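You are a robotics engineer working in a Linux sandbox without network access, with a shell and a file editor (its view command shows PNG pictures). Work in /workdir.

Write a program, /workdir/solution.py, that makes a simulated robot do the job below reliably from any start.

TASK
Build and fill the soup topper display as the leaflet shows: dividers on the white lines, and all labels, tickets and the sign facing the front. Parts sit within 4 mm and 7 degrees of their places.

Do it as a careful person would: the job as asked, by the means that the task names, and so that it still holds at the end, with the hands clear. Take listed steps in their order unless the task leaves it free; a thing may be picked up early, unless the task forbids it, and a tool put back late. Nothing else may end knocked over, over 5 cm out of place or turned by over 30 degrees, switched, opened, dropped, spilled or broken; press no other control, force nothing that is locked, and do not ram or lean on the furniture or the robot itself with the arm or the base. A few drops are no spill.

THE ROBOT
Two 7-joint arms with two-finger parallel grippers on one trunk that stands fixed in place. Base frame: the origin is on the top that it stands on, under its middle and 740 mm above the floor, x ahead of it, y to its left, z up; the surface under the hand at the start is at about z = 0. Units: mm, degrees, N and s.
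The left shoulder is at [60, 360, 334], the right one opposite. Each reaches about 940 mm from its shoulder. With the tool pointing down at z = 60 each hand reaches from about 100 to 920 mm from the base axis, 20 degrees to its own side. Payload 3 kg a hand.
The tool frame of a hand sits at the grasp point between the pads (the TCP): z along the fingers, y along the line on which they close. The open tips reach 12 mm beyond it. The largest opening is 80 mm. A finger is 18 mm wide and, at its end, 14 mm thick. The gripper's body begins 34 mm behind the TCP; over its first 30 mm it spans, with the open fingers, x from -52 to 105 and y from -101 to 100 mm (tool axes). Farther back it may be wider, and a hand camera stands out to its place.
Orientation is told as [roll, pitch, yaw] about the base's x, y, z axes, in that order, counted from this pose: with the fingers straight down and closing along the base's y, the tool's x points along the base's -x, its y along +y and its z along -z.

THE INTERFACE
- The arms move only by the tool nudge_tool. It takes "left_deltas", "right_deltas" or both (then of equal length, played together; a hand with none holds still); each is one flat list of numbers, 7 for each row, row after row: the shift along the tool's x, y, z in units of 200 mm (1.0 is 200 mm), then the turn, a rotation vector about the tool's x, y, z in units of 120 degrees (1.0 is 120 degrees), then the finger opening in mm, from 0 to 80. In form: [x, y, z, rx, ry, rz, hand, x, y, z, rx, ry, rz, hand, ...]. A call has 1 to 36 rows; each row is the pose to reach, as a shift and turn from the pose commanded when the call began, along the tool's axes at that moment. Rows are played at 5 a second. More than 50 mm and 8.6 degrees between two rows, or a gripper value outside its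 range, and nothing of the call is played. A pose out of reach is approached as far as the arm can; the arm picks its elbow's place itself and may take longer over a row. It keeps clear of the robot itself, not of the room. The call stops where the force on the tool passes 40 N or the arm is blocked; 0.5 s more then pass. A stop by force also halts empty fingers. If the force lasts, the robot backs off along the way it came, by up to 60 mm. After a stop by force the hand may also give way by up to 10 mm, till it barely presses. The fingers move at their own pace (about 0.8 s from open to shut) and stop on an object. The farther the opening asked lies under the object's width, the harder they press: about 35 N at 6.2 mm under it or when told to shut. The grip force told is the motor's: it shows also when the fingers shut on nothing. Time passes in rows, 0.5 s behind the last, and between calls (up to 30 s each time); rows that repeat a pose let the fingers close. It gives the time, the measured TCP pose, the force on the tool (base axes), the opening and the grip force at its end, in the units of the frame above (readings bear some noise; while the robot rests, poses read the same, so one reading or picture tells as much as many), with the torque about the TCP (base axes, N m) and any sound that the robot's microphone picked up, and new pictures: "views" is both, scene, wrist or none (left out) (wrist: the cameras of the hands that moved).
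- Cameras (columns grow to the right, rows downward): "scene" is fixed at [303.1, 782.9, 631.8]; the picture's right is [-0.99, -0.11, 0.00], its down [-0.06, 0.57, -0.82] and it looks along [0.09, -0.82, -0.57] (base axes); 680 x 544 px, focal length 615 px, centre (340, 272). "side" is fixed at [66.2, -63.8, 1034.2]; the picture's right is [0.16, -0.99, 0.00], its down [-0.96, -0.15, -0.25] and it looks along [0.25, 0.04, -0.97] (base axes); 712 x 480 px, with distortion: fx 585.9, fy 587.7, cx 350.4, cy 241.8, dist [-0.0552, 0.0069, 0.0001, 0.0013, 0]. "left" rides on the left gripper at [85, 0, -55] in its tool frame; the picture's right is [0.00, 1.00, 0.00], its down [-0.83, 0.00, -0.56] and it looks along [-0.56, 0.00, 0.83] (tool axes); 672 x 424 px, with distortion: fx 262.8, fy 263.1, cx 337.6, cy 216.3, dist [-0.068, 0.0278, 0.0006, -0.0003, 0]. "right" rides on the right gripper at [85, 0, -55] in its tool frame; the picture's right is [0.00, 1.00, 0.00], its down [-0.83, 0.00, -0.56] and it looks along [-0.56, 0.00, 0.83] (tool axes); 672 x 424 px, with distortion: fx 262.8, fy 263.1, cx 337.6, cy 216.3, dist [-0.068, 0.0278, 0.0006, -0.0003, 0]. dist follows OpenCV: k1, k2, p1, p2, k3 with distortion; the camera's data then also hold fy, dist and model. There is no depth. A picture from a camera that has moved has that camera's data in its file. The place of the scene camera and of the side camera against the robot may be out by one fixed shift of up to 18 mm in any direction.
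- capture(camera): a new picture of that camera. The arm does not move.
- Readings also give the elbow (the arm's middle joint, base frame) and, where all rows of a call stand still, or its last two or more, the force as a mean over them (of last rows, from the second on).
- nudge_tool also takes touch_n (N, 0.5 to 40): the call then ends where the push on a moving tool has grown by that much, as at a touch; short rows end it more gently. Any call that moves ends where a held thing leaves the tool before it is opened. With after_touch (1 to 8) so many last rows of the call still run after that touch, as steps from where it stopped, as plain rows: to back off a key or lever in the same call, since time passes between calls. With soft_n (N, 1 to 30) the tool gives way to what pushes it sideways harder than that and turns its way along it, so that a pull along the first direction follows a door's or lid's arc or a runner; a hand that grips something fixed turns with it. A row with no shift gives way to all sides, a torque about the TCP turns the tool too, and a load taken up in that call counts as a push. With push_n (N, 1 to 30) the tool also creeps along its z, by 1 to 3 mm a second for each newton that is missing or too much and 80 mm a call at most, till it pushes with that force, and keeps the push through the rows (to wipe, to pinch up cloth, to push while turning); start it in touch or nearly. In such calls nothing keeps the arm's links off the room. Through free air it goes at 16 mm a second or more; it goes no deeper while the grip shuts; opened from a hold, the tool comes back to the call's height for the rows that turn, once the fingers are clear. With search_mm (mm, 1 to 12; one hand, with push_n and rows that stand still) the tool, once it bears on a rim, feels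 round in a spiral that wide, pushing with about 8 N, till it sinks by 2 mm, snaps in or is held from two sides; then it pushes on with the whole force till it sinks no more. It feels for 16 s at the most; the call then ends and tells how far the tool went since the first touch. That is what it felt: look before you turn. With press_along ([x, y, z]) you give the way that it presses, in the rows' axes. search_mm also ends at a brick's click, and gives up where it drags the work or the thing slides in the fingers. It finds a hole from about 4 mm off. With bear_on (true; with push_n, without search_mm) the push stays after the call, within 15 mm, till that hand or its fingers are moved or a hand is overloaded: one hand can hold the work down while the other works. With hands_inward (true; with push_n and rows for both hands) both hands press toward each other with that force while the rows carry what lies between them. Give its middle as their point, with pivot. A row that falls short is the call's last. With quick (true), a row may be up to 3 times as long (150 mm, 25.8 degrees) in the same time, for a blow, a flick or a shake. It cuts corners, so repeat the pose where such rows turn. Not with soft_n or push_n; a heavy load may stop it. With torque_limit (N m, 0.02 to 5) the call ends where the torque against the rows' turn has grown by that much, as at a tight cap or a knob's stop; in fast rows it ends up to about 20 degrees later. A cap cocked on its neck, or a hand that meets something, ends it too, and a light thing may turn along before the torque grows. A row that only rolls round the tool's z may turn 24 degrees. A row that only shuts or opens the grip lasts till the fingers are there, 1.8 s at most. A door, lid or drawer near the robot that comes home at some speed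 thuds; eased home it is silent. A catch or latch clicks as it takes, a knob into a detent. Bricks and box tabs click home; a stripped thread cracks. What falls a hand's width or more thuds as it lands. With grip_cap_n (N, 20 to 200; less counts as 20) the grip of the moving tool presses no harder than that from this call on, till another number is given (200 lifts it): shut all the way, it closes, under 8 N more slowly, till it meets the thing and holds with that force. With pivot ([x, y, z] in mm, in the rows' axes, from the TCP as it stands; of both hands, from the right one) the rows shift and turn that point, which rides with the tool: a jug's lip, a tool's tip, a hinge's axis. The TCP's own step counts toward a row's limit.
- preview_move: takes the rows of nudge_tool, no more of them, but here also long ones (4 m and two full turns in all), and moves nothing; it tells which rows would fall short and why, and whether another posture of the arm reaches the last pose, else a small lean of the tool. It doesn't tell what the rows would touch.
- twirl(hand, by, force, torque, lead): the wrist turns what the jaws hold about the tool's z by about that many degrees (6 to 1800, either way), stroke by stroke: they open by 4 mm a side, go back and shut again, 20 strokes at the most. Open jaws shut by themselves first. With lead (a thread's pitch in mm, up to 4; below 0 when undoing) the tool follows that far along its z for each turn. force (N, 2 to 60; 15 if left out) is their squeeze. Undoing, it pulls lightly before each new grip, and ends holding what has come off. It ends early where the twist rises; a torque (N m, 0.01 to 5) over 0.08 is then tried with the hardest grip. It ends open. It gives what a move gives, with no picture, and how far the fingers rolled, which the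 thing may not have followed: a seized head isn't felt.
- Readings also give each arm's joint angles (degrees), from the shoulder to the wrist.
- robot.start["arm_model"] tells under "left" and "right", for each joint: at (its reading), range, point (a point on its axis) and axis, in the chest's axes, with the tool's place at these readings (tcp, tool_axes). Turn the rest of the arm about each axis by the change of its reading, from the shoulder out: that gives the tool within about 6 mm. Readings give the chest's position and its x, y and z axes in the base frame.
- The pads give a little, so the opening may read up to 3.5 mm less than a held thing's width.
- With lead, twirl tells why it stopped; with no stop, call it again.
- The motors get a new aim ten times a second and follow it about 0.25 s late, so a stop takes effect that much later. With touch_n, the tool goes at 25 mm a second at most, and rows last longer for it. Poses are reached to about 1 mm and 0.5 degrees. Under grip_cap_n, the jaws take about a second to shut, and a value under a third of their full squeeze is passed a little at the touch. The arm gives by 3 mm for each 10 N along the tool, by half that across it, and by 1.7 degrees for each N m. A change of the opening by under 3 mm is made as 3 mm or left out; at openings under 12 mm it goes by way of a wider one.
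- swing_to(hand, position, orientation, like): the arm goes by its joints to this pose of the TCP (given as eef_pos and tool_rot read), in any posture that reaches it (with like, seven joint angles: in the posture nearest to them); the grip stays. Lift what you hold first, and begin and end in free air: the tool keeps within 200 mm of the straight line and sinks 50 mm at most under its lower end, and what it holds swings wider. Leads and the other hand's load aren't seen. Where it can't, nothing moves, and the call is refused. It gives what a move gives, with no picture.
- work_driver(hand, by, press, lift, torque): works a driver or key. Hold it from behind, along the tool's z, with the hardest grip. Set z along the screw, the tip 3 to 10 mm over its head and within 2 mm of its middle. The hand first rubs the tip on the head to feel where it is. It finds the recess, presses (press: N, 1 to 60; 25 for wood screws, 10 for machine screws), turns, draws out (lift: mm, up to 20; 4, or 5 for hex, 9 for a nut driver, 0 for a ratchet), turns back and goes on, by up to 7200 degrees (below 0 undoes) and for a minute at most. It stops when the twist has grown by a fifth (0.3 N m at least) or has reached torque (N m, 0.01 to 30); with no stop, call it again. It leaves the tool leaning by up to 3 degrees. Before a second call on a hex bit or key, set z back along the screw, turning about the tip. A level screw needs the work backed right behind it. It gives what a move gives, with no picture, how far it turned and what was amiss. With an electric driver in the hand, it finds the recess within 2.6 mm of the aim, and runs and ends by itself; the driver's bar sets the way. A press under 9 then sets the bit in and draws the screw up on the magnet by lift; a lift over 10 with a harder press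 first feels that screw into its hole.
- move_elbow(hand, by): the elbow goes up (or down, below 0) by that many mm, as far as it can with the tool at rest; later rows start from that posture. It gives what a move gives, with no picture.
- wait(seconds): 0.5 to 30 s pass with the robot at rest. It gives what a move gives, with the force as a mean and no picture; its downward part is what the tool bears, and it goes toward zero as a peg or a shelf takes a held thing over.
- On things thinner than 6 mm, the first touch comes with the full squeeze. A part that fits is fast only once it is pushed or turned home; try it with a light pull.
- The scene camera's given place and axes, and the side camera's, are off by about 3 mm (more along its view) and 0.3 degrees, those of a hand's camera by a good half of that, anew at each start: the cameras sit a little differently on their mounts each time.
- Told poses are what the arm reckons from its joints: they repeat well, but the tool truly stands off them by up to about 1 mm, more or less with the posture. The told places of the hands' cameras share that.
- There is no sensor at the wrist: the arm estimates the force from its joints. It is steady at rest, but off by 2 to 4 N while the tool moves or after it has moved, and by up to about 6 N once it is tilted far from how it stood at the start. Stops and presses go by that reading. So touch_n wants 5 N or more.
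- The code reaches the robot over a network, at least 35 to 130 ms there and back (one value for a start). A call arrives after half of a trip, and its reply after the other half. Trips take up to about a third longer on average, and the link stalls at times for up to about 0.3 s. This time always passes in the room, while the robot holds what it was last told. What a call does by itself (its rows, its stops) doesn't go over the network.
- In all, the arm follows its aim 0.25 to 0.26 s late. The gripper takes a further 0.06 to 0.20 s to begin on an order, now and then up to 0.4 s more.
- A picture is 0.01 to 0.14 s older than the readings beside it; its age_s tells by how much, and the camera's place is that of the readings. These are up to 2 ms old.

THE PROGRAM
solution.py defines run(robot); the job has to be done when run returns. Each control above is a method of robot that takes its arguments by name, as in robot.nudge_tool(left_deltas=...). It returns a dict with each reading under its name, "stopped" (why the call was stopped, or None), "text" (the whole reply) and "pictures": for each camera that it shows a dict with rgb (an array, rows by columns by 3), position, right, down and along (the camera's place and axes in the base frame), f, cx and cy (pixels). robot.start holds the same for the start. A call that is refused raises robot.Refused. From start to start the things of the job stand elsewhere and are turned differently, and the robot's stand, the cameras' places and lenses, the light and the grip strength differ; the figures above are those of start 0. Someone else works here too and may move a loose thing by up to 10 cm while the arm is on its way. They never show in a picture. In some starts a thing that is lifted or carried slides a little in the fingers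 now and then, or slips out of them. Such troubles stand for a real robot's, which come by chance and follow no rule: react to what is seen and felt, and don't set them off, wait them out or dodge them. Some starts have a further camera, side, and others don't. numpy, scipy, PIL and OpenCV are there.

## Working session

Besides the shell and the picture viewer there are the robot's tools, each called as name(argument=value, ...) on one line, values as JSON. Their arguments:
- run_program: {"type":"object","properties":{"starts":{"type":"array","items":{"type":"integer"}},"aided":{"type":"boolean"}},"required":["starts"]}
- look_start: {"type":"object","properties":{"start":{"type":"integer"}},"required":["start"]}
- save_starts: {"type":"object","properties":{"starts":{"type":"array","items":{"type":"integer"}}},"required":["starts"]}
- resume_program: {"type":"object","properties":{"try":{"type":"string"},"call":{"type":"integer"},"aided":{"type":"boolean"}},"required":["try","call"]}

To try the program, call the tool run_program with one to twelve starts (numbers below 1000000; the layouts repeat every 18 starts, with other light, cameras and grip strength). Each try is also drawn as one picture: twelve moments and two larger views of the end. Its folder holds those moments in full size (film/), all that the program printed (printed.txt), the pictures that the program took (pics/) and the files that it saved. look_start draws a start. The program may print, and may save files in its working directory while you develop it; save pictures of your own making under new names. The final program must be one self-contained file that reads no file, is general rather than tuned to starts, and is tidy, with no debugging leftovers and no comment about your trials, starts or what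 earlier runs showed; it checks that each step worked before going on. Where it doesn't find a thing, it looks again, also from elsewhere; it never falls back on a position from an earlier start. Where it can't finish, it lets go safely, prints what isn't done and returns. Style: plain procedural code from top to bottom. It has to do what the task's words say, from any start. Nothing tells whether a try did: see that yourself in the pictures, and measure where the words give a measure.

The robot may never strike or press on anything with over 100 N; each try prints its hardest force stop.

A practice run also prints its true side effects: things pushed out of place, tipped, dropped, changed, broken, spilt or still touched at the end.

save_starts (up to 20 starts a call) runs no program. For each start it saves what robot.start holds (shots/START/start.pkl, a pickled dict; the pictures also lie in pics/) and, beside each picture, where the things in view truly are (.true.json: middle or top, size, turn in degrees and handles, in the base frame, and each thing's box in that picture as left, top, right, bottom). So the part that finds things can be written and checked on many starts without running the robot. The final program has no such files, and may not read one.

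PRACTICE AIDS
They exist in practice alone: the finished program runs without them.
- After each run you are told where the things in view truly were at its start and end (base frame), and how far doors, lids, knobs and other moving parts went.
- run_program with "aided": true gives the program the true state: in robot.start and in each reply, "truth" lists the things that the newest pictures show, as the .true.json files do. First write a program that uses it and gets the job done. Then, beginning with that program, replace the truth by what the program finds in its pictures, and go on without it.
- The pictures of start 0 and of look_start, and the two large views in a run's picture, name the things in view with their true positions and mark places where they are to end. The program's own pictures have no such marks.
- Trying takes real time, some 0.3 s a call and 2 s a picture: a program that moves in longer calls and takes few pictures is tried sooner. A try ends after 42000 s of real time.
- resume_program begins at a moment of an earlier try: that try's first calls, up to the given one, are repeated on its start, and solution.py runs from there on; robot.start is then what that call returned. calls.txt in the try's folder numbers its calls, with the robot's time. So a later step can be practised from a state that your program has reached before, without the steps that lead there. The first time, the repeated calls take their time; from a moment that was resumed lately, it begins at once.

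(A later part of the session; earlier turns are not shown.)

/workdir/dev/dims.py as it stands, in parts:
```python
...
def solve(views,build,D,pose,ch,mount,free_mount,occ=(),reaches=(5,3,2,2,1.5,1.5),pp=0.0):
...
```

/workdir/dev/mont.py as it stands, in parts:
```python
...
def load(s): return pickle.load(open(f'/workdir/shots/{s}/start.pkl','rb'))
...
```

run_program(starts=[110,111,112,113,114,115,116,117,118,119,120,121])

```text
start 110: the program ran to its end; ended at 722 s after 482 calls; force stops 0; side effects: none; picture: runs/040_start110/film.png
truly, at the start (base frame, mm): lane divider middle [288.0, 349.0, 29.0], turned -56.0 degrees; lane divider middle [311.0, 314.0, 29.0], turned -56.0 degrees; lane divider middle [335.0, 279.0, 29.0], turned -56.0 degrees; lane divider middle [358.0, 244.0, 29.0], turned -56.0 degrees; header sign middle [407.0, 352.0, 83.0], turned -56.0 degrees; herb salt carton middle [575.0, -325.0, 31.0], turned -23.0 degrees; herb salt carton middle [211.0, -137.0, 31.0], turned -152.0 degrees; green price ticket middle [241.0, 243.0, 30.0], turned -56.0 degrees; crouton carton middle [367.0, -137.0, 46.0], turned -167.0 degrees; crouton carton middle [199.0, -235.0, 46.0], turned 144.0 degrees; yellow price ticket middle [206.0, 295.0, 30.0], turned -56.0 degrees; chili oil bottle middle [421.0, -335.0, 53.0], turned -172.0 degrees; chili oil bottle middle [319.0, -335.0, 53.0], turned -77.0 degrees; red price ticket middle [276.0, 190.0, 30.0], turned -56.0 degrees; leaflet middle [593.0, 35.0, 133.0], turned -88.0 degrees; display base middle [368.0, 8.0, 20.0], turned -90.0 degrees
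truly, at the end (base frame, mm): lane divider middle [368.0, 80.0, 31.0], turned 90.0 degrees; lane divider middle [367.0, 32.0, 31.0], turned -90.0 degrees; lane divider middle [368.0, -28.0, 31.0], turned -90.0 degrees; lane divider middle [368.0, -64.0, 31.0], turned -90.0 degrees; header sign middle [442.0, 8.0, 85.0], turned -90.0 degrees; herb salt carton middle [390.0, -46.0, 43.0], turned -90.0 degrees; herb salt carton middle [346.0, -46.0, 43.0], turned -90.0 degrees; green price ticket middle [289.0, -46.0, 32.0], turned -90.0 degrees; crouton carton middle [347.0, 3.0, 58.0], turned -90.0 degrees; crouton carton middle [391.0, 3.0, 58.0], turned -90.0 degrees; yellow price ticket middle [289.0, 2.0, 32.0], turned -90.0 degrees; chili oil bottle middle [390.0, 56.0, 65.0], turned -89.0 degrees; chili oil bottle middle [347.0, 57.0, 65.0], turned -92.0 degrees; red price ticket middle [289.0, 56.0, 32.0], turned -90.0 degrees

start 111: the program ran to its end; ended at 1008 s after 633 calls; force stops 0; side effects: none; picture: runs/040_start111/film.png
truly, at the start (base frame, mm): lane divider middle [286.0, 307.0, 29.0], turned -97.0 degrees; lane divider middle [281.0, 265.0, 29.0], turned -97.0 degrees; lane divider middle [277.0, 224.0, 29.0], turned -97.0 degrees; lane divider middle [272.0, 182.0, 29.0], turned -97.0 degrees; header sign middle [379.0, 233.0, 83.0], turned -97.0 degrees; herb salt carton middle [201.0, 103.0, 31.0], turned -92.0 degrees; herb salt carton middle [276.0, -152.0, 31.0], turned -47.0 degrees; green price ticket middle [182.0, 256.0, 30.0], turned -97.0 degrees; crouton carton middle [244.0, -11.0, 46.0], turned -135.0 degrees; crouton carton middle [578.0, -325.0, 46.0], turned -1.0 degrees; yellow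 price ticket middle [189.0, 318.0, 30.0], turned -97.0 degrees; chili oil bottle middle [470.0, -189.0, 53.0], turned -67.0 degrees; chili oil bottle middle [408.0, -356.0, 53.0], turned 51.0 degrees; red price ticket middle [174.0, 193.0, 30.0], turned -97.0 degrees; leaflet middle [652.0, 128.0, 133.0], turned -89.0 degrees; display base middle [418.0, 8.0, 20.0], turned -90.0 degrees
truly, at the end (base frame, mm): lane divider middle [417.0, 80.0, 31.0], turned -90.0 degrees; lane divider middle [418.0, 32.0, 31.0], turned -90.0 degrees; lane divider middle [417.0, -28.0, 31.0], turned -90.0 degrees; lane divider middle [418.0, -64.0, 31.0], turned -90.0 degrees; header sign middle [493.0, 8.0, 85.0], turned -90.0 degrees; herb salt carton middle [441.0, -45.0, 43.0], turned -90.0 degrees; herb salt carton middle [396.0, -45.0, 43.0], turned -90.0 degrees; green price ticket middle [339.0, -46.0, 32.0], turned -89.0 degrees; crouton carton middle [396.0, 3.0, 58.0], turned -90.0 degrees; crouton carton middle [439.0, 4.0, 58.0], turned -90.0 degrees; yellow price ticket middle [339.0, 3.0, 32.0], turned -90.0 degrees; chili oil bottle middle [440.0, 56.0, 65.0], turned -89.0 degrees; chili oil bottle middle [397.0, 57.0, 65.0], turned -92.0 degrees; red price ticket middle [339.0, 56.0, 32.0], turned -90.0 degrees; drying board middle [298.0, 800.0, 20.0], turned -90.0 degrees; cover plate middle [243.0, 840.0, 15.0], turned -90.0 degrees

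start 112: the program ran to its end; ended at 721 s after 475 calls; force stops 0; side effects: none; picture: runs/040_start112/film.png
truly, at the start (base frame, mm): lane divider middle [315.0, 309.0, 29.0], turned -94.0 degrees; lane divider middle [312.0, 267.0, 29.0], turned -94.0 degrees; lane divider middle [309.0, 225.0, 29.0], turned -94.0 degrees; lane divider middle [306.0, 183.0, 29.0], turned -94.0 degrees; header sign middle [411.0, 239.0, 83.0], turned -94.0 degrees; herb salt carton middle [514.0, -332.0, 31.0], turned -87.0 degrees; herb salt carton middle [399.0, -321.0, 31.0], turned -29.0 degrees; green price ticket middle [213.0, 252.0, 30.0], turned -94.0 degrees; crouton carton middle [208.0, -311.0, 46.0], turned 161.0 degrees; crouton carton middle [306.0, -343.0, 46.0], turned 135.0 degrees; yellow price ticket middle [217.0, 315.0, 30.0], turned -94.0 degrees; chili oil bottle middle [392.0, -223.0, 53.0], turned 13.0 degrees; chili oil bottle middle [275.0, 41.0, 53.0], turned 2.0 degrees; red price ticket middle [209.0, 190.0, 30.0], turned -94.0 degrees; leaflet middle [641.0, 103.0, 133.0], turned -87.0 degrees; display base middle [418.0, 8.0, 20.0], turned -90.0 degrees
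truly, at the end (base frame, mm): lane divider middle [417.0, 80.0, 31.0], turned 90.0 degrees; lane divider middle [417.0, 32.0, 31.0], turned -90.0 degrees; lane divider middle [417.0, -28.0, 31.0], turned -90.0 degrees; lane divider middle [418.0, -63.0, 31.0], turned -90.0 degrees; header sign middle [495.0, 8.0, 85.0], turned -90.0 degrees; herb salt carton middle [440.0, -45.0, 43.0], turned -90.0 degrees; herb salt carton middle [397.0, -46.0, 43.0], turned -90.0 degrees; green price ticket middle [339.0, -46.0, 32.0], turned -90.0 degrees; crouton carton middle [396.0, 2.0, 58.0], turned -89.0 degrees; crouton carton middle [440.0, 1.0, 58.0], turned -90.0 degrees; yellow price ticket middle [339.0, 2.0, 32.0], turned -90.0 degrees; chili oil bottle middle [439.0, 57.0, 65.0], turned -88.0 degrees; chili oil bottle middle [396.0, 57.0, 65.0], turned -89.0 degrees; red price ticket middle [339.0, 57.0, 32.0], turned -90.0 degrees

start 113: the program ran to its end; ended at 773 s after 500 calls; force stops 0; side effects: none; picture: runs/040_start113/film.png
truly, at the start (base frame, mm): lane divider middle [298.0, 305.0, 29.0], turned -64.0 degrees; lane divider middle [316.0, 267.0, 29.0], turned -64.0 degrees; lane divider middle [335.0, 229.0, 29.0], turned -64.0 degrees; lane divider middle [353.0, 192.0, 29.0], turned -64.0 degrees; header sign middle [416.0, 292.0, 83.0], turned -64.0 degrees; herb salt carton middle [226.0, -106.0, 31.0], turned -129.0 degrees; herb salt carton middle [327.0, -287.0, 31.0], turned -123.0 degrees; green price ticket middle [237.0, 206.0, 30.0], turned -64.0 degrees; crouton carton middle [320.0, -485.0, 46.0], turned -130.0 degrees; crouton carton middle [105.0, -223.0, 46.0], turned 158.0 degrees; yellow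 price ticket middle [210.0, 262.0, 30.0], turned -64.0 degrees; chili oil bottle middle [401.0, -399.0, 53.0], turned 138.0 degrees; chili oil bottle middle [317.0, -190.0, 53.0], turned 106.0 degrees; red price ticket middle [265.0, 149.0, 30.0], turned -64.0 degrees; leaflet middle [613.0, -151.0, 133.0], turned -96.0 degrees; display base middle [368.0, -42.0, 20.0], turned -90.0 degrees
truly, at the end (base frame, mm): lane divider middle [367.0, 30.0, 31.0], turned -90.0 degrees; lane divider middle [367.0, -18.0, 31.0], turned -90.0 degrees; lane divider middle [367.0, -78.0, 31.0], turned -90.0 degrees; lane divider middle [367.0, -114.0, 31.0], turned -90.0 degrees; header sign middle [445.0, -42.0, 85.0], turned -90.0 degrees; herb salt carton middle [390.0, -96.0, 43.0], turned -90.0 degrees; herb salt carton middle [346.0, -96.0, 43.0], turned -90.0 degrees; green price ticket middle [288.0, -95.0, 32.0], turned -90.0 degrees; crouton carton middle [388.0, -48.0, 58.0], turned -90.0 degrees; crouton carton middle [347.0, -47.0, 58.0], turned -90.0 degrees; yellow price ticket middle [289.0, -47.0, 32.0], turned -90.0 degrees; chili oil bottle middle [346.0, 5.0, 65.0], turned -91.0 degrees; chili oil bottle middle [389.0, 5.0, 65.0], turned -92.0 degrees; red price ticket middle [289.0, 6.0, 32.0], turned -90.0 degrees; drying board middle [248.0, 750.0, 20.0], turned -90.0 degrees

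start 114: the program ran to its end; ended at 834 s after 556 calls; force stops 0; side effects: none; picture: runs/040_start114/film.png
truly, at the start (base frame, mm): lane divider middle [345.0, 237.0, 29.0], turned -91.0 degrees; lane divider middle [344.0, 195.0, 29.0], turned -91.0 degrees; lane divider middle [343.0, 153.0, 29.0], turned -91.0 degrees; lane divider middle [342.0, 111.0, 29.0], turned -91.0 degrees; header sign middle [444.0, 172.0, 83.0], turned -91.0 degrees; herb salt carton middle [316.0, -421.0, 31.0], turned 174.0 degrees; herb salt carton middle [467.0, -278.0, 31.0], turned -153.0 degrees; green price ticket middle [246.0, 176.0, 30.0], turned -91.0 degrees; crouton carton middle [486.0, -361.0, 46.0], turned -52.0 degrees; crouton carton middle [169.0, -227.0, 46.0], turned -100.0 degrees; yellow price ticket middle [247.0, 239.0, 30.0], turned -91.0 degrees; chili oil bottle middle [349.0, -192.0, 53.0], turned 6.0 degrees; chili oil bottle middle [344.0, -319.0, 53.0], turned -36.0 degrees; red price ticket middle [244.0, 114.0, 30.0], turned -91.0 degrees; leaflet middle [585.0, 32.0, 133.0], turned -88.0 degrees; display base middle [368.0, -42.0, 20.0], turned -90.0 degrees
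truly, at the end (base frame, mm): lane divider middle [368.0, 30.0, 31.0], turned -90.0 degrees; lane divider middle [369.0, -18.0, 31.0], turned -90.0 degrees; lane divider middle [368.0, -78.0, 31.0], turned 90.0 degrees; lane divider middle [368.0, -114.0, 31.0], turned 90.0 degrees; header sign middle [445.0, -41.0, 85.0], turned -90.0 degrees; herb salt carton middle [348.0, -96.0, 43.0], turned -90.0 degrees; herb salt carton middle [390.0, -95.0, 43.0], turned -90.0 degrees; green price ticket middle [291.0, -96.0, 32.0], turned -90.0 degrees; crouton carton middle [392.0, -49.0, 58.0], turned -90.0 degrees; crouton carton middle [347.0, -50.0, 58.0], turned -90.0 degrees; yellow price ticket middle [291.0, -48.0, 32.0], turned -90.0 degrees; chili oil bottle middle [390.0, 7.0, 65.0], turned -89.0 degrees; chili oil bottle middle [346.0, 6.0, 65.0], turned -90.0 degrees; red price ticket middle [290.0, 5.0, 32.0], turned -89.0 degrees; drying board middle [248.0, 750.0, 20.0], turned -90.0 degrees

start 115: the program ran to its end; ended at 613 s after 408 calls; force stops 0; side effects: none; picture: runs/040_start115/film.png
truly, at the start (base frame, mm): lane divider middle [414.0, 301.0, 29.0], turned -103.0 degrees; lane divider middle [404.0, 260.0, 29.0], turned -103.0 degrees; lane divider middle [395.0, 219.0, 29.0], turned -103.0 degrees; lane divider middle [386.0, 178.0, 29.0], turned -103.0 degrees; header sign middle [497.0, 217.0, 83.0], turned -103.0 degrees; herb salt carton middle [544.0, -177.0, 31.0], turned -97.0 degrees; herb salt carton middle [213.0, -276.0, 31.0], turned 73.0 degrees; green price ticket middle [304.0, 261.0, 30.0], turned -103.0 degrees; crouton carton middle [246.0, -68.0, 46.0], turned -108.0 degrees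; crouton carton middle [313.0, -281.0, 46.0], turned 171.0 degrees; yellow price ticket middle [318.0, 323.0, 30.0], turned -103.0 degrees; chili oil bottle middle [460.0, -260.0, 53.0], turned 49.0 degrees; chili oil bottle middle [314.0, -168.0, 53.0], turned -114.0 degrees; red price ticket middle [290.0, 200.0, 30.0], turned -103.0 degrees; leaflet middle [667.0, 87.0, 133.0], turned -88.0 degrees; display base middle [418.0, 8.0, 20.0], turned -90.0 degrees
truly, at the end (base frame, mm): lane divider middle [418.0, 80.0, 31.0], turned -90.0 degrees; lane divider middle [418.0, 32.0, 31.0], turned -90.0 degrees; lane divider middle [417.0, -28.0, 31.0], turned -90.0 degrees; lane divider middle [418.0, -64.0, 31.0], turned -90.0 degrees; header sign middle [493.0, 8.0, 85.0], turned -90.0 degrees; herb salt carton middle [440.0, -47.0, 43.0], turned -90.0 degrees; herb salt carton middle [395.0, -46.0, 43.0], turned -90.0 degrees; green price ticket middle [339.0, -46.0, 32.0], turned -90.0 degrees; crouton carton middle [396.0, 1.0, 58.0], turned -90.0 degrees; crouton carton middle [438.0, 1.0, 58.0], turned -90.0 degrees; yellow price ticket middle [339.0, 2.0, 32.0], turned -90.0 degrees; chili oil bottle middle [397.0, 55.0, 65.0], turned -91.0 degrees; chili oil bottle middle [440.0, 55.0, 65.0], turned -91.0 degrees; red price ticket middle [338.0, 57.0, 32.0], turned -90.0 degrees; drying board middle [298.0, 800.0, 20.0], turned -90.0 degrees

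start 116: the program ran to its end; ended at 709 s after 472 calls; force stops 0; side effects: none; picture: runs/040_start116/film.png
truly, at the start (base frame, mm): lane divider middle [347.0, 330.0, 29.0], turned -103.0 degrees; lane divider middle [338.0, 289.0, 29.0], turned -103.0 degrees; lane divider middle [328.0, 248.0, 29.0], turned -103.0 degrees; lane divider middle [319.0, 207.0, 29.0], turned -103.0 degrees; header sign middle [431.0, 246.0, 83.0], turned -103.0 degrees; herb salt carton middle [381.0, -397.0, 31.0], turned -125.0 degrees; herb salt carton middle [529.0, -282.0, 31.0], turned 124.0 degrees; green price ticket middle [237.0, 291.0, 30.0], turned -103.0 degrees; crouton carton middle [340.0, -185.0, 46.0], turned -153.0 degrees; crouton carton middle [256.0, -169.0, 46.0], turned -173.0 degrees; yellow price ticket middle [252.0, 352.0, 30.0], turned -103.0 degrees; chili oil bottle middle [220.0, -382.0, 53.0], turned 93.0 degrees; chili oil bottle middle [193.0, -46.0, 53.0], turned 179.0 degrees; red price ticket middle [223.0, 229.0, 30.0], turned -103.0 degrees; leaflet middle [674.0, 64.0, 133.0], turned -93.0 degrees; display base middle [418.0, 8.0, 20.0], turned -90.0 degrees
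truly, at the end (base frame, mm): lane divider middle [418.0, 80.0, 31.0], turned 90.0 degrees; lane divider middle [417.0, 32.0, 31.0], turned -90.0 degrees; lane divider middle [417.0, -28.0, 31.0], turned -90.0 degrees; lane divider middle [417.0, -64.0, 31.0], turned -90.0 degrees; header sign middle [495.0, 8.0, 85.0], turned -90.0 degrees; herb salt carton middle [439.0, -45.0, 43.0], turned -90.0 degrees; herb salt carton middle [396.0, -46.0, 43.0], turned -90.0 degrees; green price ticket middle [339.0, -46.0, 32.0], turned -90.0 degrees; crouton carton middle [438.0, 3.0, 58.0], turned -90.0 degrees; crouton carton middle [397.0, 2.0, 58.0], turned -90.0 degrees; yellow price ticket middle [339.0, 2.0, 32.0], turned -90.0 degrees; chili oil bottle middle [397.0, 56.0, 65.0], turned -89.0 degrees; chili oil bottle middle [440.0, 55.0, 65.0], turned -91.0 degrees; red price ticket middle [339.0, 56.0, 32.0], turned -90.0 degrees; drying board middle [298.0, 800.0, 20.0], turned -90.0 degrees

start 117: the program ran to its end; ended at 594 s after 394 calls; force stops 0; side effects: none; picture: runs/040_start117/film.png
truly, at the start (base frame, mm): lane divider middle [362.0, 353.0, 29.0], turned -70.0 degrees; lane divider middle [377.0, 314.0, 29.0], turned -70.0 degrees; lane divider middle [391.0, 274.0, 29.0], turned -70.0 degrees; lane divider middle [406.0, 235.0, 29.0], turned -70.0 degrees; header sign middle [478.0, 329.0, 83.0], turned -70.0 degrees; herb salt carton middle [300.0, -163.0, 31.0], turned -73.0 degrees; herb salt carton middle [161.0, -27.0, 31.0], turned -150.0 degrees; green price ticket middle [292.0, 260.0, 30.0], turned -70.0 degrees; crouton carton middle [422.0, -417.0, 46.0], turned -27.0 degrees; crouton carton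 middle [573.0, -340.0, 46.0], turned -158.0 degrees; yellow price ticket middle [270.0, 319.0, 30.0], turned -70.0 degrees; chili oil bottle middle [204.0, -286.0, 53.0], turned 34.0 degrees; chili oil bottle middle [425.0, -249.0, 53.0], turned 89.0 degrees; red price ticket middle [314.0, 201.0, 30.0], turned -70.0 degrees; leaflet middle [678.0, -10.0, 133.0], turned -91.0 degrees; parts block middle [384.0, 294.0, 18.0], turned -70.0 degrees
truly, at the end (base frame, mm): lane divider middle [418.0, 80.0, 31.0], turned -90.0 degrees; lane divider middle [418.0, 32.0, 31.0], turned -90.0 degrees; lane divider middle [418.0, -28.0, 31.0], turned -90.0 degrees; lane divider middle [417.0, -64.0, 31.0], turned -90.0 degrees; header sign middle [494.0, 8.0, 85.0], turned -90.0 degrees; herb salt carton middle [396.0, -45.0, 43.0], turned -90.0 degrees; herb salt carton middle [440.0, -45.0, 43.0], turned -90.0 degrees; green price ticket middle [339.0, -46.0, 32.0], turned -90.0 degrees; crouton carton middle [396.0, 3.0, 58.0], turned -90.0 degrees; crouton carton middle [440.0, 2.0, 58.0], turned -90.0 degrees; yellow price ticket middle [339.0, 2.0, 32.0], turned -90.0 degrees; chili oil bottle middle [396.0, 57.0, 65.0], turned -89.0 degrees; chili oil bottle middle [439.0, 57.0, 65.0], turned -91.0 degrees; red price ticket middle [339.0, 57.0, 32.0], turned -90.0 degrees

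start 118: the program ran to its end; ended at 904 s after 569 calls; force stops 0; side effects: none; picture: runs/040_start118/film.png
truly, at the start (base frame, mm): lane divider middle [280.0, 310.0, 29.0], turned -75.0 degrees; lane divider middle [291.0, 270.0, 29.0], turned -75.0 degrees; lane divider middle [302.0, 229.0, 29.0], turned -75.0 degrees; lane divider middle [312.0, 189.0, 29.0], turned -75.0 degrees; header sign middle [393.0, 275.0, 83.0], turned -75.0 degrees; herb salt carton middle [430.0, -320.0, 31.0], turned 39.0 degrees; herb salt carton middle [460.0, -244.0, 31.0], turned -140.0 degrees; green price ticket middle [202.0, 225.0, 30.0], turned -75.0 degrees; crouton carton middle [302.0, -422.0, 46.0], turned -140.0 degrees; crouton carton middle [388.0, -243.0, 46.0], turned 57.0 degrees; yellow price ticket middle [185.0, 286.0, 30.0], turned -75.0 degrees; chili oil bottle middle [181.0, -135.0, 53.0], turned -1.0 degrees; chili oil bottle middle [510.0, -355.0, 53.0], turned 77.0 degrees; red price ticket middle [218.0, 164.0, 30.0], turned -75.0 degrees; leaflet middle [608.0, 16.0, 133.0], turned -86.0 degrees; display base middle [368.0, -42.0, 20.0], turned -90.0 degrees
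truly, at the end (base frame, mm): lane divider middle [367.0, 30.0, 31.0], turned -90.0 degrees; lane divider middle [368.0, -18.0, 31.0], turned -90.0 degrees; lane divider middle [368.0, -78.0, 31.0], turned -90.0 degrees; lane divider middle [367.0, -115.0, 31.0], turned -90.0 degrees; header sign middle [445.0, -42.0, 85.0], turned -90.0 degrees; herb salt carton middle [388.0, -98.0, 43.0], turned -90.0 degrees; herb salt carton middle [346.0, -96.0, 43.0], turned -90.0 degrees; green price ticket middle [289.0, -96.0, 32.0], turned -90.0 degrees; crouton carton middle [346.0, -48.0, 58.0], turned -90.0 degrees; crouton carton middle [390.0, -48.0, 58.0], turned -90.0 degrees; yellow price ticket middle [289.0, -47.0, 32.0], turned -90.0 degrees; chili oil bottle middle [346.0, 6.0, 65.0], turned -89.0 degrees; chili oil bottle middle [389.0, 5.0, 65.0], turned -91.0 degrees; red price ticket middle [289.0, 6.0, 32.0], turned -90.0 degrees

start 119: the program ran to its end; ended at 1362 s after 832 calls; force stops 1, the hardest at 40 N; side effects: none; picture: runs/040_start119/film.png
truly, at the start (base frame, mm): lane divider middle [301.0, 313.0, 29.0], turned -83.0 degrees; lane divider middle [307.0, 271.0, 29.0], turned -83.0 degrees; lane divider middle [312.0, 229.0, 29.0], turned -83.0 degrees; lane divider middle [317.0, 188.0, 29.0], turned -83.0 degrees; header sign middle [409.0, 263.0, 83.0], turned -83.0 degrees; herb salt carton middle [229.0, 1.0, 31.0], turned 130.0 degrees; herb salt carton middle [112.0, -232.0, 31.0], turned 145.0 degrees; green price ticket middle [212.0, 238.0, 30.0], turned -83.0 degrees; crouton carton middle [386.0, -224.0, 46.0], turned 106.0 degrees; crouton carton middle [294.0, -196.0, 46.0], turned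 -70.0 degrees; yellow price ticket middle [204.0, 300.0, 30.0], turned -83.0 degrees; chili oil bottle middle [433.0, -460.0, 53.0], turned -167.0 degrees; chili oil bottle middle [159.0, -41.0, 53.0], turned -42.0 degrees; red price ticket middle [220.0, 175.0, 30.0], turned -83.0 degrees; leaflet middle [617.0, -30.0, 133.0], turned -89.0 degrees; parts block middle [309.0, 250.0, 18.0], turned -83.0 degrees
truly, at the end (base frame, mm): lane divider middle [368.0, 30.0, 31.0], turned -90.0 degrees; lane divider middle [368.0, -18.0, 31.0], turned -90.0 degrees; lane divider middle [368.0, -78.0, 31.0], turned -90.0 degrees; lane divider middle [368.0, -114.0, 31.0], turned -90.0 degrees; header sign middle [445.0, -42.0, 85.0], turned -90.0 degrees; herb salt carton middle [388.0, -96.0, 43.0], turned -90.0 degrees; herb salt carton middle [346.0, -95.0, 43.0], turned -90.0 degrees; green price ticket middle [289.0, -97.0, 32.0], turned -90.0 degrees; crouton carton middle [389.0, -49.0, 58.0], turned -90.0 degrees; crouton carton middle [347.0, -48.0, 58.0], turned -90.0 degrees; yellow price ticket middle [289.0, -48.0, 32.0], turned -90.0 degrees; chili oil bottle middle [347.0, 6.0, 65.0], turned -90.0 degrees; chili oil bottle middle [389.0, 5.0, 65.0], turned -91.0 degrees; red price ticket middle [289.0, 5.0, 32.0], turned -90.0 degrees

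start 120: the program ran to its end; ended at 585 s after 392 calls; force stops 0; side effects: none; picture: runs/040_start120/film.png
truly, at the start (base frame, mm): lane divider middle [374.0, 336.0, 29.0], turned -103.0 degrees; lane divider middle [364.0, 296.0, 29.0], turned -103.0 degrees; lane divider middle [355.0, 255.0, 29.0], turned -103.0 degrees; lane divider middle [345.0, 214.0, 29.0], turned -103.0 degrees; header sign middle [457.0, 252.0, 83.0], turned -103.0 degrees; herb salt carton middle [430.0, -139.0, 31.0], turned -145.0 degrees; herb salt carton middle [317.0, -165.0, 31.0], turned 18.0 degrees; green price ticket middle [264.0, 298.0, 30.0], turned -103.0 degrees; crouton carton middle [235.0, -347.0, 46.0], turned -105.0 degrees; crouton carton middle [455.0, -278.0, 46.0], turned -158.0 degrees; yellow price ticket middle [279.0, 359.0, 30.0], turned -103.0 degrees; chili oil bottle middle [412.0, -381.0, 53.0], turned -140.0 degrees; chili oil bottle middle [661.0, -313.0, 53.0], turned -36.0 degrees; red price ticket middle [250.0, 237.0, 30.0], turned -103.0 degrees; leaflet middle [668.0, 16.0, 133.0], turned -88.0 degrees; parts block middle [360.0, 275.0, 18.0], turned -103.0 degrees
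truly, at the end (base frame, mm): lane divider middle [418.0, 80.0, 31.0], turned -90.0 degrees; lane divider middle [417.0, 32.0, 31.0], turned -90.0 degrees; lane divider middle [417.0, -28.0, 31.0], turned -90.0 degrees; lane divider middle [417.0, -63.0, 31.0], turned -90.0 degrees; header sign middle [494.0, 8.0, 85.0], turned -90.0 degrees; herb salt carton middle [439.0, -45.0, 43.0], turned -90.0 degrees; herb salt carton middle [396.0, -45.0, 43.0], turned -90.0 degrees; green price ticket middle [339.0, -45.0, 32.0], turned -90.0 degrees; crouton carton middle [399.0, 2.0, 58.0], turned -90.0 degrees; crouton carton middle [439.0, 3.0, 58.0], turned -90.0 degrees; yellow price ticket middle [339.0, 2.0, 32.0], turned -90.0 degrees; chili oil bottle middle [396.0, 57.0, 65.0], turned -89.0 degrees; chili oil bottle middle [440.0, 57.0, 65.0], turned -89.0 degrees; red price ticket middle [339.0, 57.0, 32.0], turned -90.0 degrees

start 121: the program ran to its end; ended at 692 s after 441 calls; force stops 0; side effects: none; picture: runs/040_start121/film.png
truly, at the start (base frame, mm): lane divider middle [315.0, 336.0, 29.0], turned -81.0 degrees; lane divider middle [321.0, 294.0, 29.0], turned -81.0 degrees; lane divider middle [327.0, 253.0, 29.0], turned -81.0 degrees; lane divider middle [334.0, 211.0, 29.0], turned -81.0 degrees; header sign middle [424.0, 289.0, 83.0], turned -81.0 degrees; herb salt carton middle [167.0, -133.0, 31.0], turned -88.0 degrees; herb salt carton middle [336.0, -330.0, 31.0], turned 93.0 degrees; green price ticket middle [227.0, 259.0, 30.0], turned -81.0 degrees; crouton carton middle [247.0, -138.0, 46.0], turned 22.0 degrees; crouton carton middle [553.0, -286.0, 46.0], turned -26.0 degrees; yellow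 price ticket middle [218.0, 321.0, 30.0], turned -81.0 degrees; chili oil bottle middle [291.0, -217.0, 53.0], turned 58.0 degrees; chili oil bottle middle [374.0, -218.0, 53.0], turned 111.0 degrees; red price ticket middle [237.0, 196.0, 30.0], turned -81.0 degrees; leaflet middle [612.0, 20.0, 133.0], turned -95.0 degrees; display base middle [368.0, 8.0, 20.0], turned -90.0 degrees
truly, at the end (base frame, mm): lane divider middle [368.0, 80.0, 31.0], turned -90.0 degrees; lane divider middle [368.0, 32.0, 31.0], turned -90.0 degrees; lane divider middle [369.0, -28.0, 31.0], turned -90.0 degrees; lane divider middle [368.0, -64.0, 31.0], turned -90.0 degrees; header sign middle [442.0, 8.0, 85.0], turned -90.0 degrees; herb salt carton middle [389.0, -46.0, 43.0], turned -90.0 degrees; herb salt carton middle [347.0, -45.0, 43.0], turned -90.0 degrees; green price ticket middle [289.0, -46.0, 32.0], turned -90.0 degrees; crouton carton middle [389.0, 1.0, 58.0], turned -90.0 degrees; crouton carton middle [346.0, 3.0, 58.0], turned -90.0 degrees; yellow price ticket middle [289.0, 2.0, 32.0], turned -90.0 degrees; chili oil bottle middle [345.0, 55.0, 65.0], turned -91.0 degrees; chili oil bottle middle [388.0, 54.0, 65.0], turned -91.0 degrees; red price ticket middle [289.0, 56.0, 32.0], turned -90.0 degrees
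```

```bash
cd /workdir && ls runs/040_start119 | head; sed -n 100,104p runs/040_start119/calls.txt | cut -c1-260; for s in 110 111 112 113 114 115 116 117 118 119 120 121; do echo "== $s $(cat runs/040_start$s/printed.txt | head -2)"; grep -i "stop\|left the\|thud\|swing_to" runs/040_start$s/calls.txt | grep -vi "touch" | cut -c1-200 | head -8; done
```

```text
calls.txt
film
film.png
pics
printed.txt
solution.py
100 162.1 s nudge_tool
101 163.5 s nudge_tool
102 165.1 s nudge_tool
103 166.3 s swing_to
104 166.4 s preview_move
== 110 
36 70.7 s swing_to
40 76.3 s swing_to
65 112.9 s swing_to
74 124.6 s swing_to
91 148.6 s swing_to
100 160.7 s swing_to
163 234.6 s swing_to
174 250.3 s swing_to
== 111 
24 46.5 s swing_to
25 47.7 s swing_to
50 81.8 s swing_to
76 117.4 s swing_to
113 170.1 s swing_to
130 194.2 s swing_to
140 209.3 s swing_to
150 224.5 s swing_to
== 112 
24 47.2 s swing_to
43 74.7 s swing_to
52 85.5 s swing_to
94 147.3 s swing_to
121 192.8 s swing_to
138 217.3 s swing_to
156 246.9 s swing_to
163 256.0 s swing_to
== 113 
37 65.8 s swing_to
44 74.7 s swing_to
53 85.8 s swing_to
70 110.7 s swing_to
72 112.2 s swing_to
80 123.0 s swing_to
97 147.6 s swing_to
98 148.9 s swing_to
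== 114 
25 51.1 s swing_to
37 72.2 s swing_to
44 82.6 s swing_to
45 83.9 s swing_to
47 85.4 s swing_to
73 129.9 s swing_to
74 131.0 s swing_to
76 132.4 s swing_to
== 115 
24 44.9 s swing_to
38 63.5 s swing_to
61 95.1 s swing_to
68 103.0 s swing_to
93 137.5 s swing_to
96 143.7 s swing_to
98 146.6 s swing_to
118 177.8 s swing_to
== 116 
16 34.6 s swing_to
25 47.4 s swing_to
42 72.9 s swing_to
68 108.4 s swing_to
95 145.7 s swing_to
127 177.1 s swing_to
130 183.1 s swing_to
139 195.5 s swing_to
== 117 
34 61.3 s swing_to
41 69.3 s swing_to
63 97.9 s swing_to
75 112.8 s swing_to
94 140.4 s swing_to
103 152.6 s swing_to
114 169.4 s swing_to
123 182.6 s swing_to
== 118 
24 46.3 s swing_to
25 47.6 s swing_to
44 72.3 s swing_to
46 73.8 s swing_to
66 101.8 s swing_to
73 109.9 s swing_to
94 138.1 s swing_to
101 146.1 s swing_to
== 119 
25 57.8 s swing_to
41 82.2 s swing_to
66 117.9 s swing_to
67 119.0 s swing_to
69 120.3 s swing_to
77 131.1 s swing_to
94 155.4 s swing_to
103 166.3 s swing_to
== 120 
36 63.2 s swing_to
43 71.3 s swing_to
69 105.8 s swing_to
94 140.0 s swing_to
104 155.5 s swing_to
115 173.3 s swing_to
123 184.6 s swing_to
141 212.6 s swing_to
== 121 
36 64.2 s swing_to
43 72.5 s swing_to
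70 107.5 s swing_to
89 133.2 s swing_to
96 141.2 s swing_to
123 176.2 s swing_to
134 192.4 s swing_to
141 201.1 s swing_to
```

View /workdir/runs/040_start119/film.png

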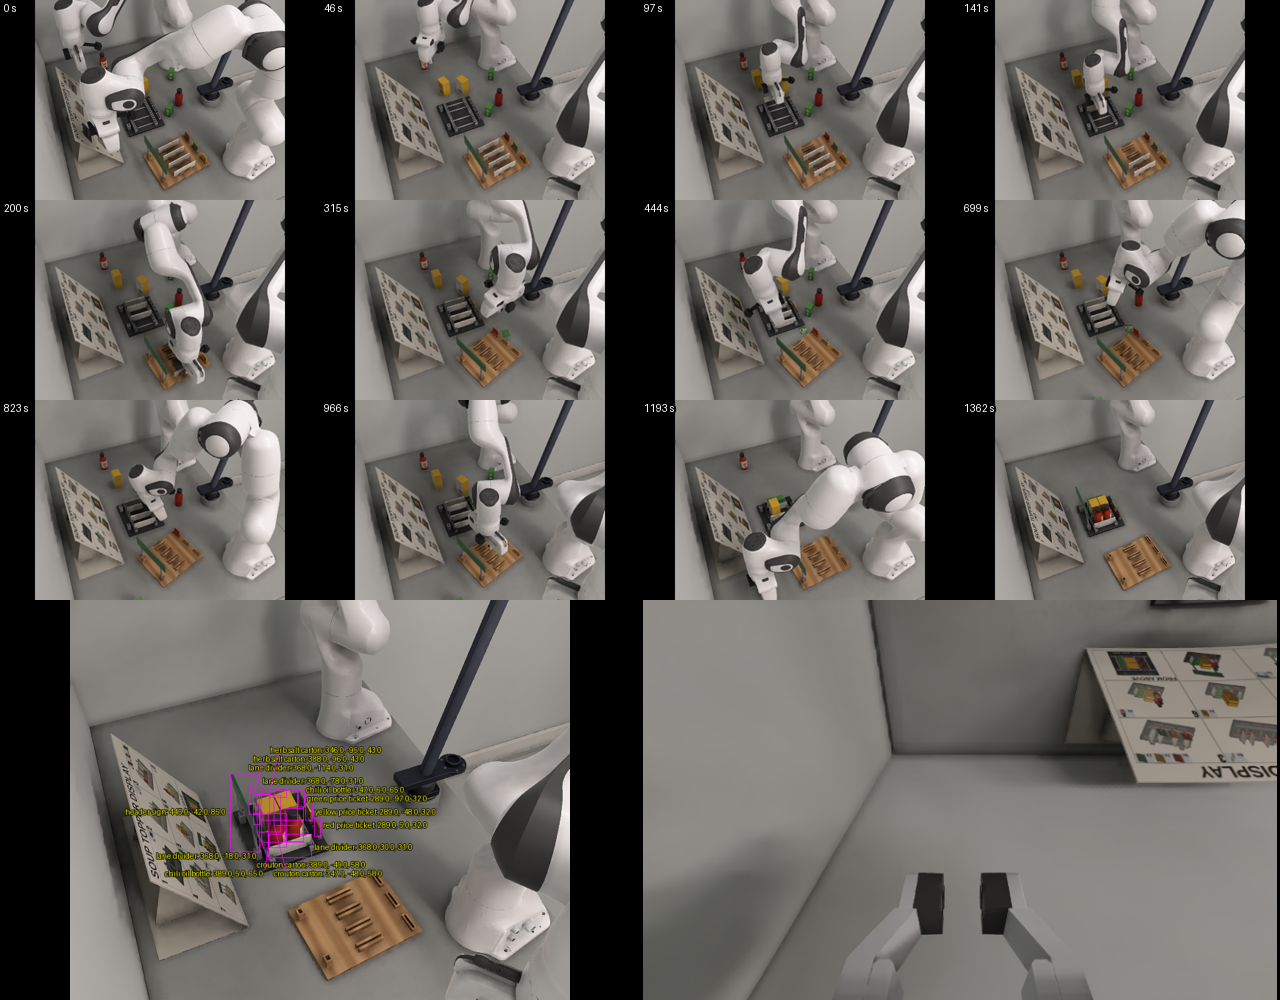

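```bash
cd /workdir && cat > dev/t84.py <<'E'
import glob,json,sys,numpy as np,cv2
ims=[]
for d in sorted(glob.glob('/workdir/runs/%s_start*'%sys.argv[1])):
    F=sorted(glob.glob(d+'/pics/*_[lr]*.json'),key=lambda f:int(f.split('/')[-1].split('_')[0]))[2:]
    F=[f for f in F if 'true' not in f]; J=[json.load(open(f)) for f in F]; i=0; out=[]
    while i+3<=len(J):
        P=np.array([j['position'] for j in J[i:i+3]]); A=np.array([j['along'] for j in J[i:i+3]])
        M=np.eye(3)-A[:,:,None]*A[:,None,:]; S=M.sum(0)
        ok=min(np.linalg.norm(P[a]-P[b]) for a,b in((0,1),(0,2),(1,2)))>80 and np.linalg.eigvalsh(S)[0]>.2
        if ok:
            x=np.linalg.solve(S,np.einsum('kij,kj->i',M,P)); ok=np.linalg.norm(np.einsum('kij,kj->ki',M,x-P),axis=1).max()<4 and abs(x[2]-45)>2.5
        if ok:
            n=F[i].split('/')[-1].split('_')[0]; out.append((n,np.int32(x).tolist()))
            im=cv2.imread(F[i][:-4]+'png')[96:336,196:476].copy(); cv2.putText(im,d[-3:]+':'+n,(3,14),0,.5,(0,255,255),1); ims.append(im); i+=4
        else: i+=1
    print(d[-3:],len(J),out)
ims=ims[:20]; ims+=[np.zeros_like(ims[0])]*(-len(ims)%5)
cv2.imwrite('/workdir/dev/searches_%s.png'%sys.argv[1],np.vstack([np.hstack(ims[k:k+5]) for k in range(0,len(ims),5)]))
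E
python3 dev/t84.py 040
```

```text
110 101 []
111 140 [('217', [337, 32, 12]), ('235', [276, 146, 14]), ('261', [276, 67, 13]), ('327', [295, 338, 11]), ('381', [337, 1, 13]), ('651', [419, 8, 41])]
112 100 []
113 99 []
114 101 []
115 90 []
116 100 [('250', [255, -168, 31])]
117 88 []
118 122 [('342', [347, -95, 20]), ('398', [526, 336, 21]), ('578', [386, 275, 56])]
119 160 [('250', [247, 144, 13]), ('286', [301, 12, 13]), ('304', [297, 81, 13]), ('334', [272, 88, 15]), ('368', [194, 82, 13]), ('387', [267, 79, 14]), ('449', [190, 101, 13]), ('509', [288, 4, 13])]
120 89 []
121 98 []
```

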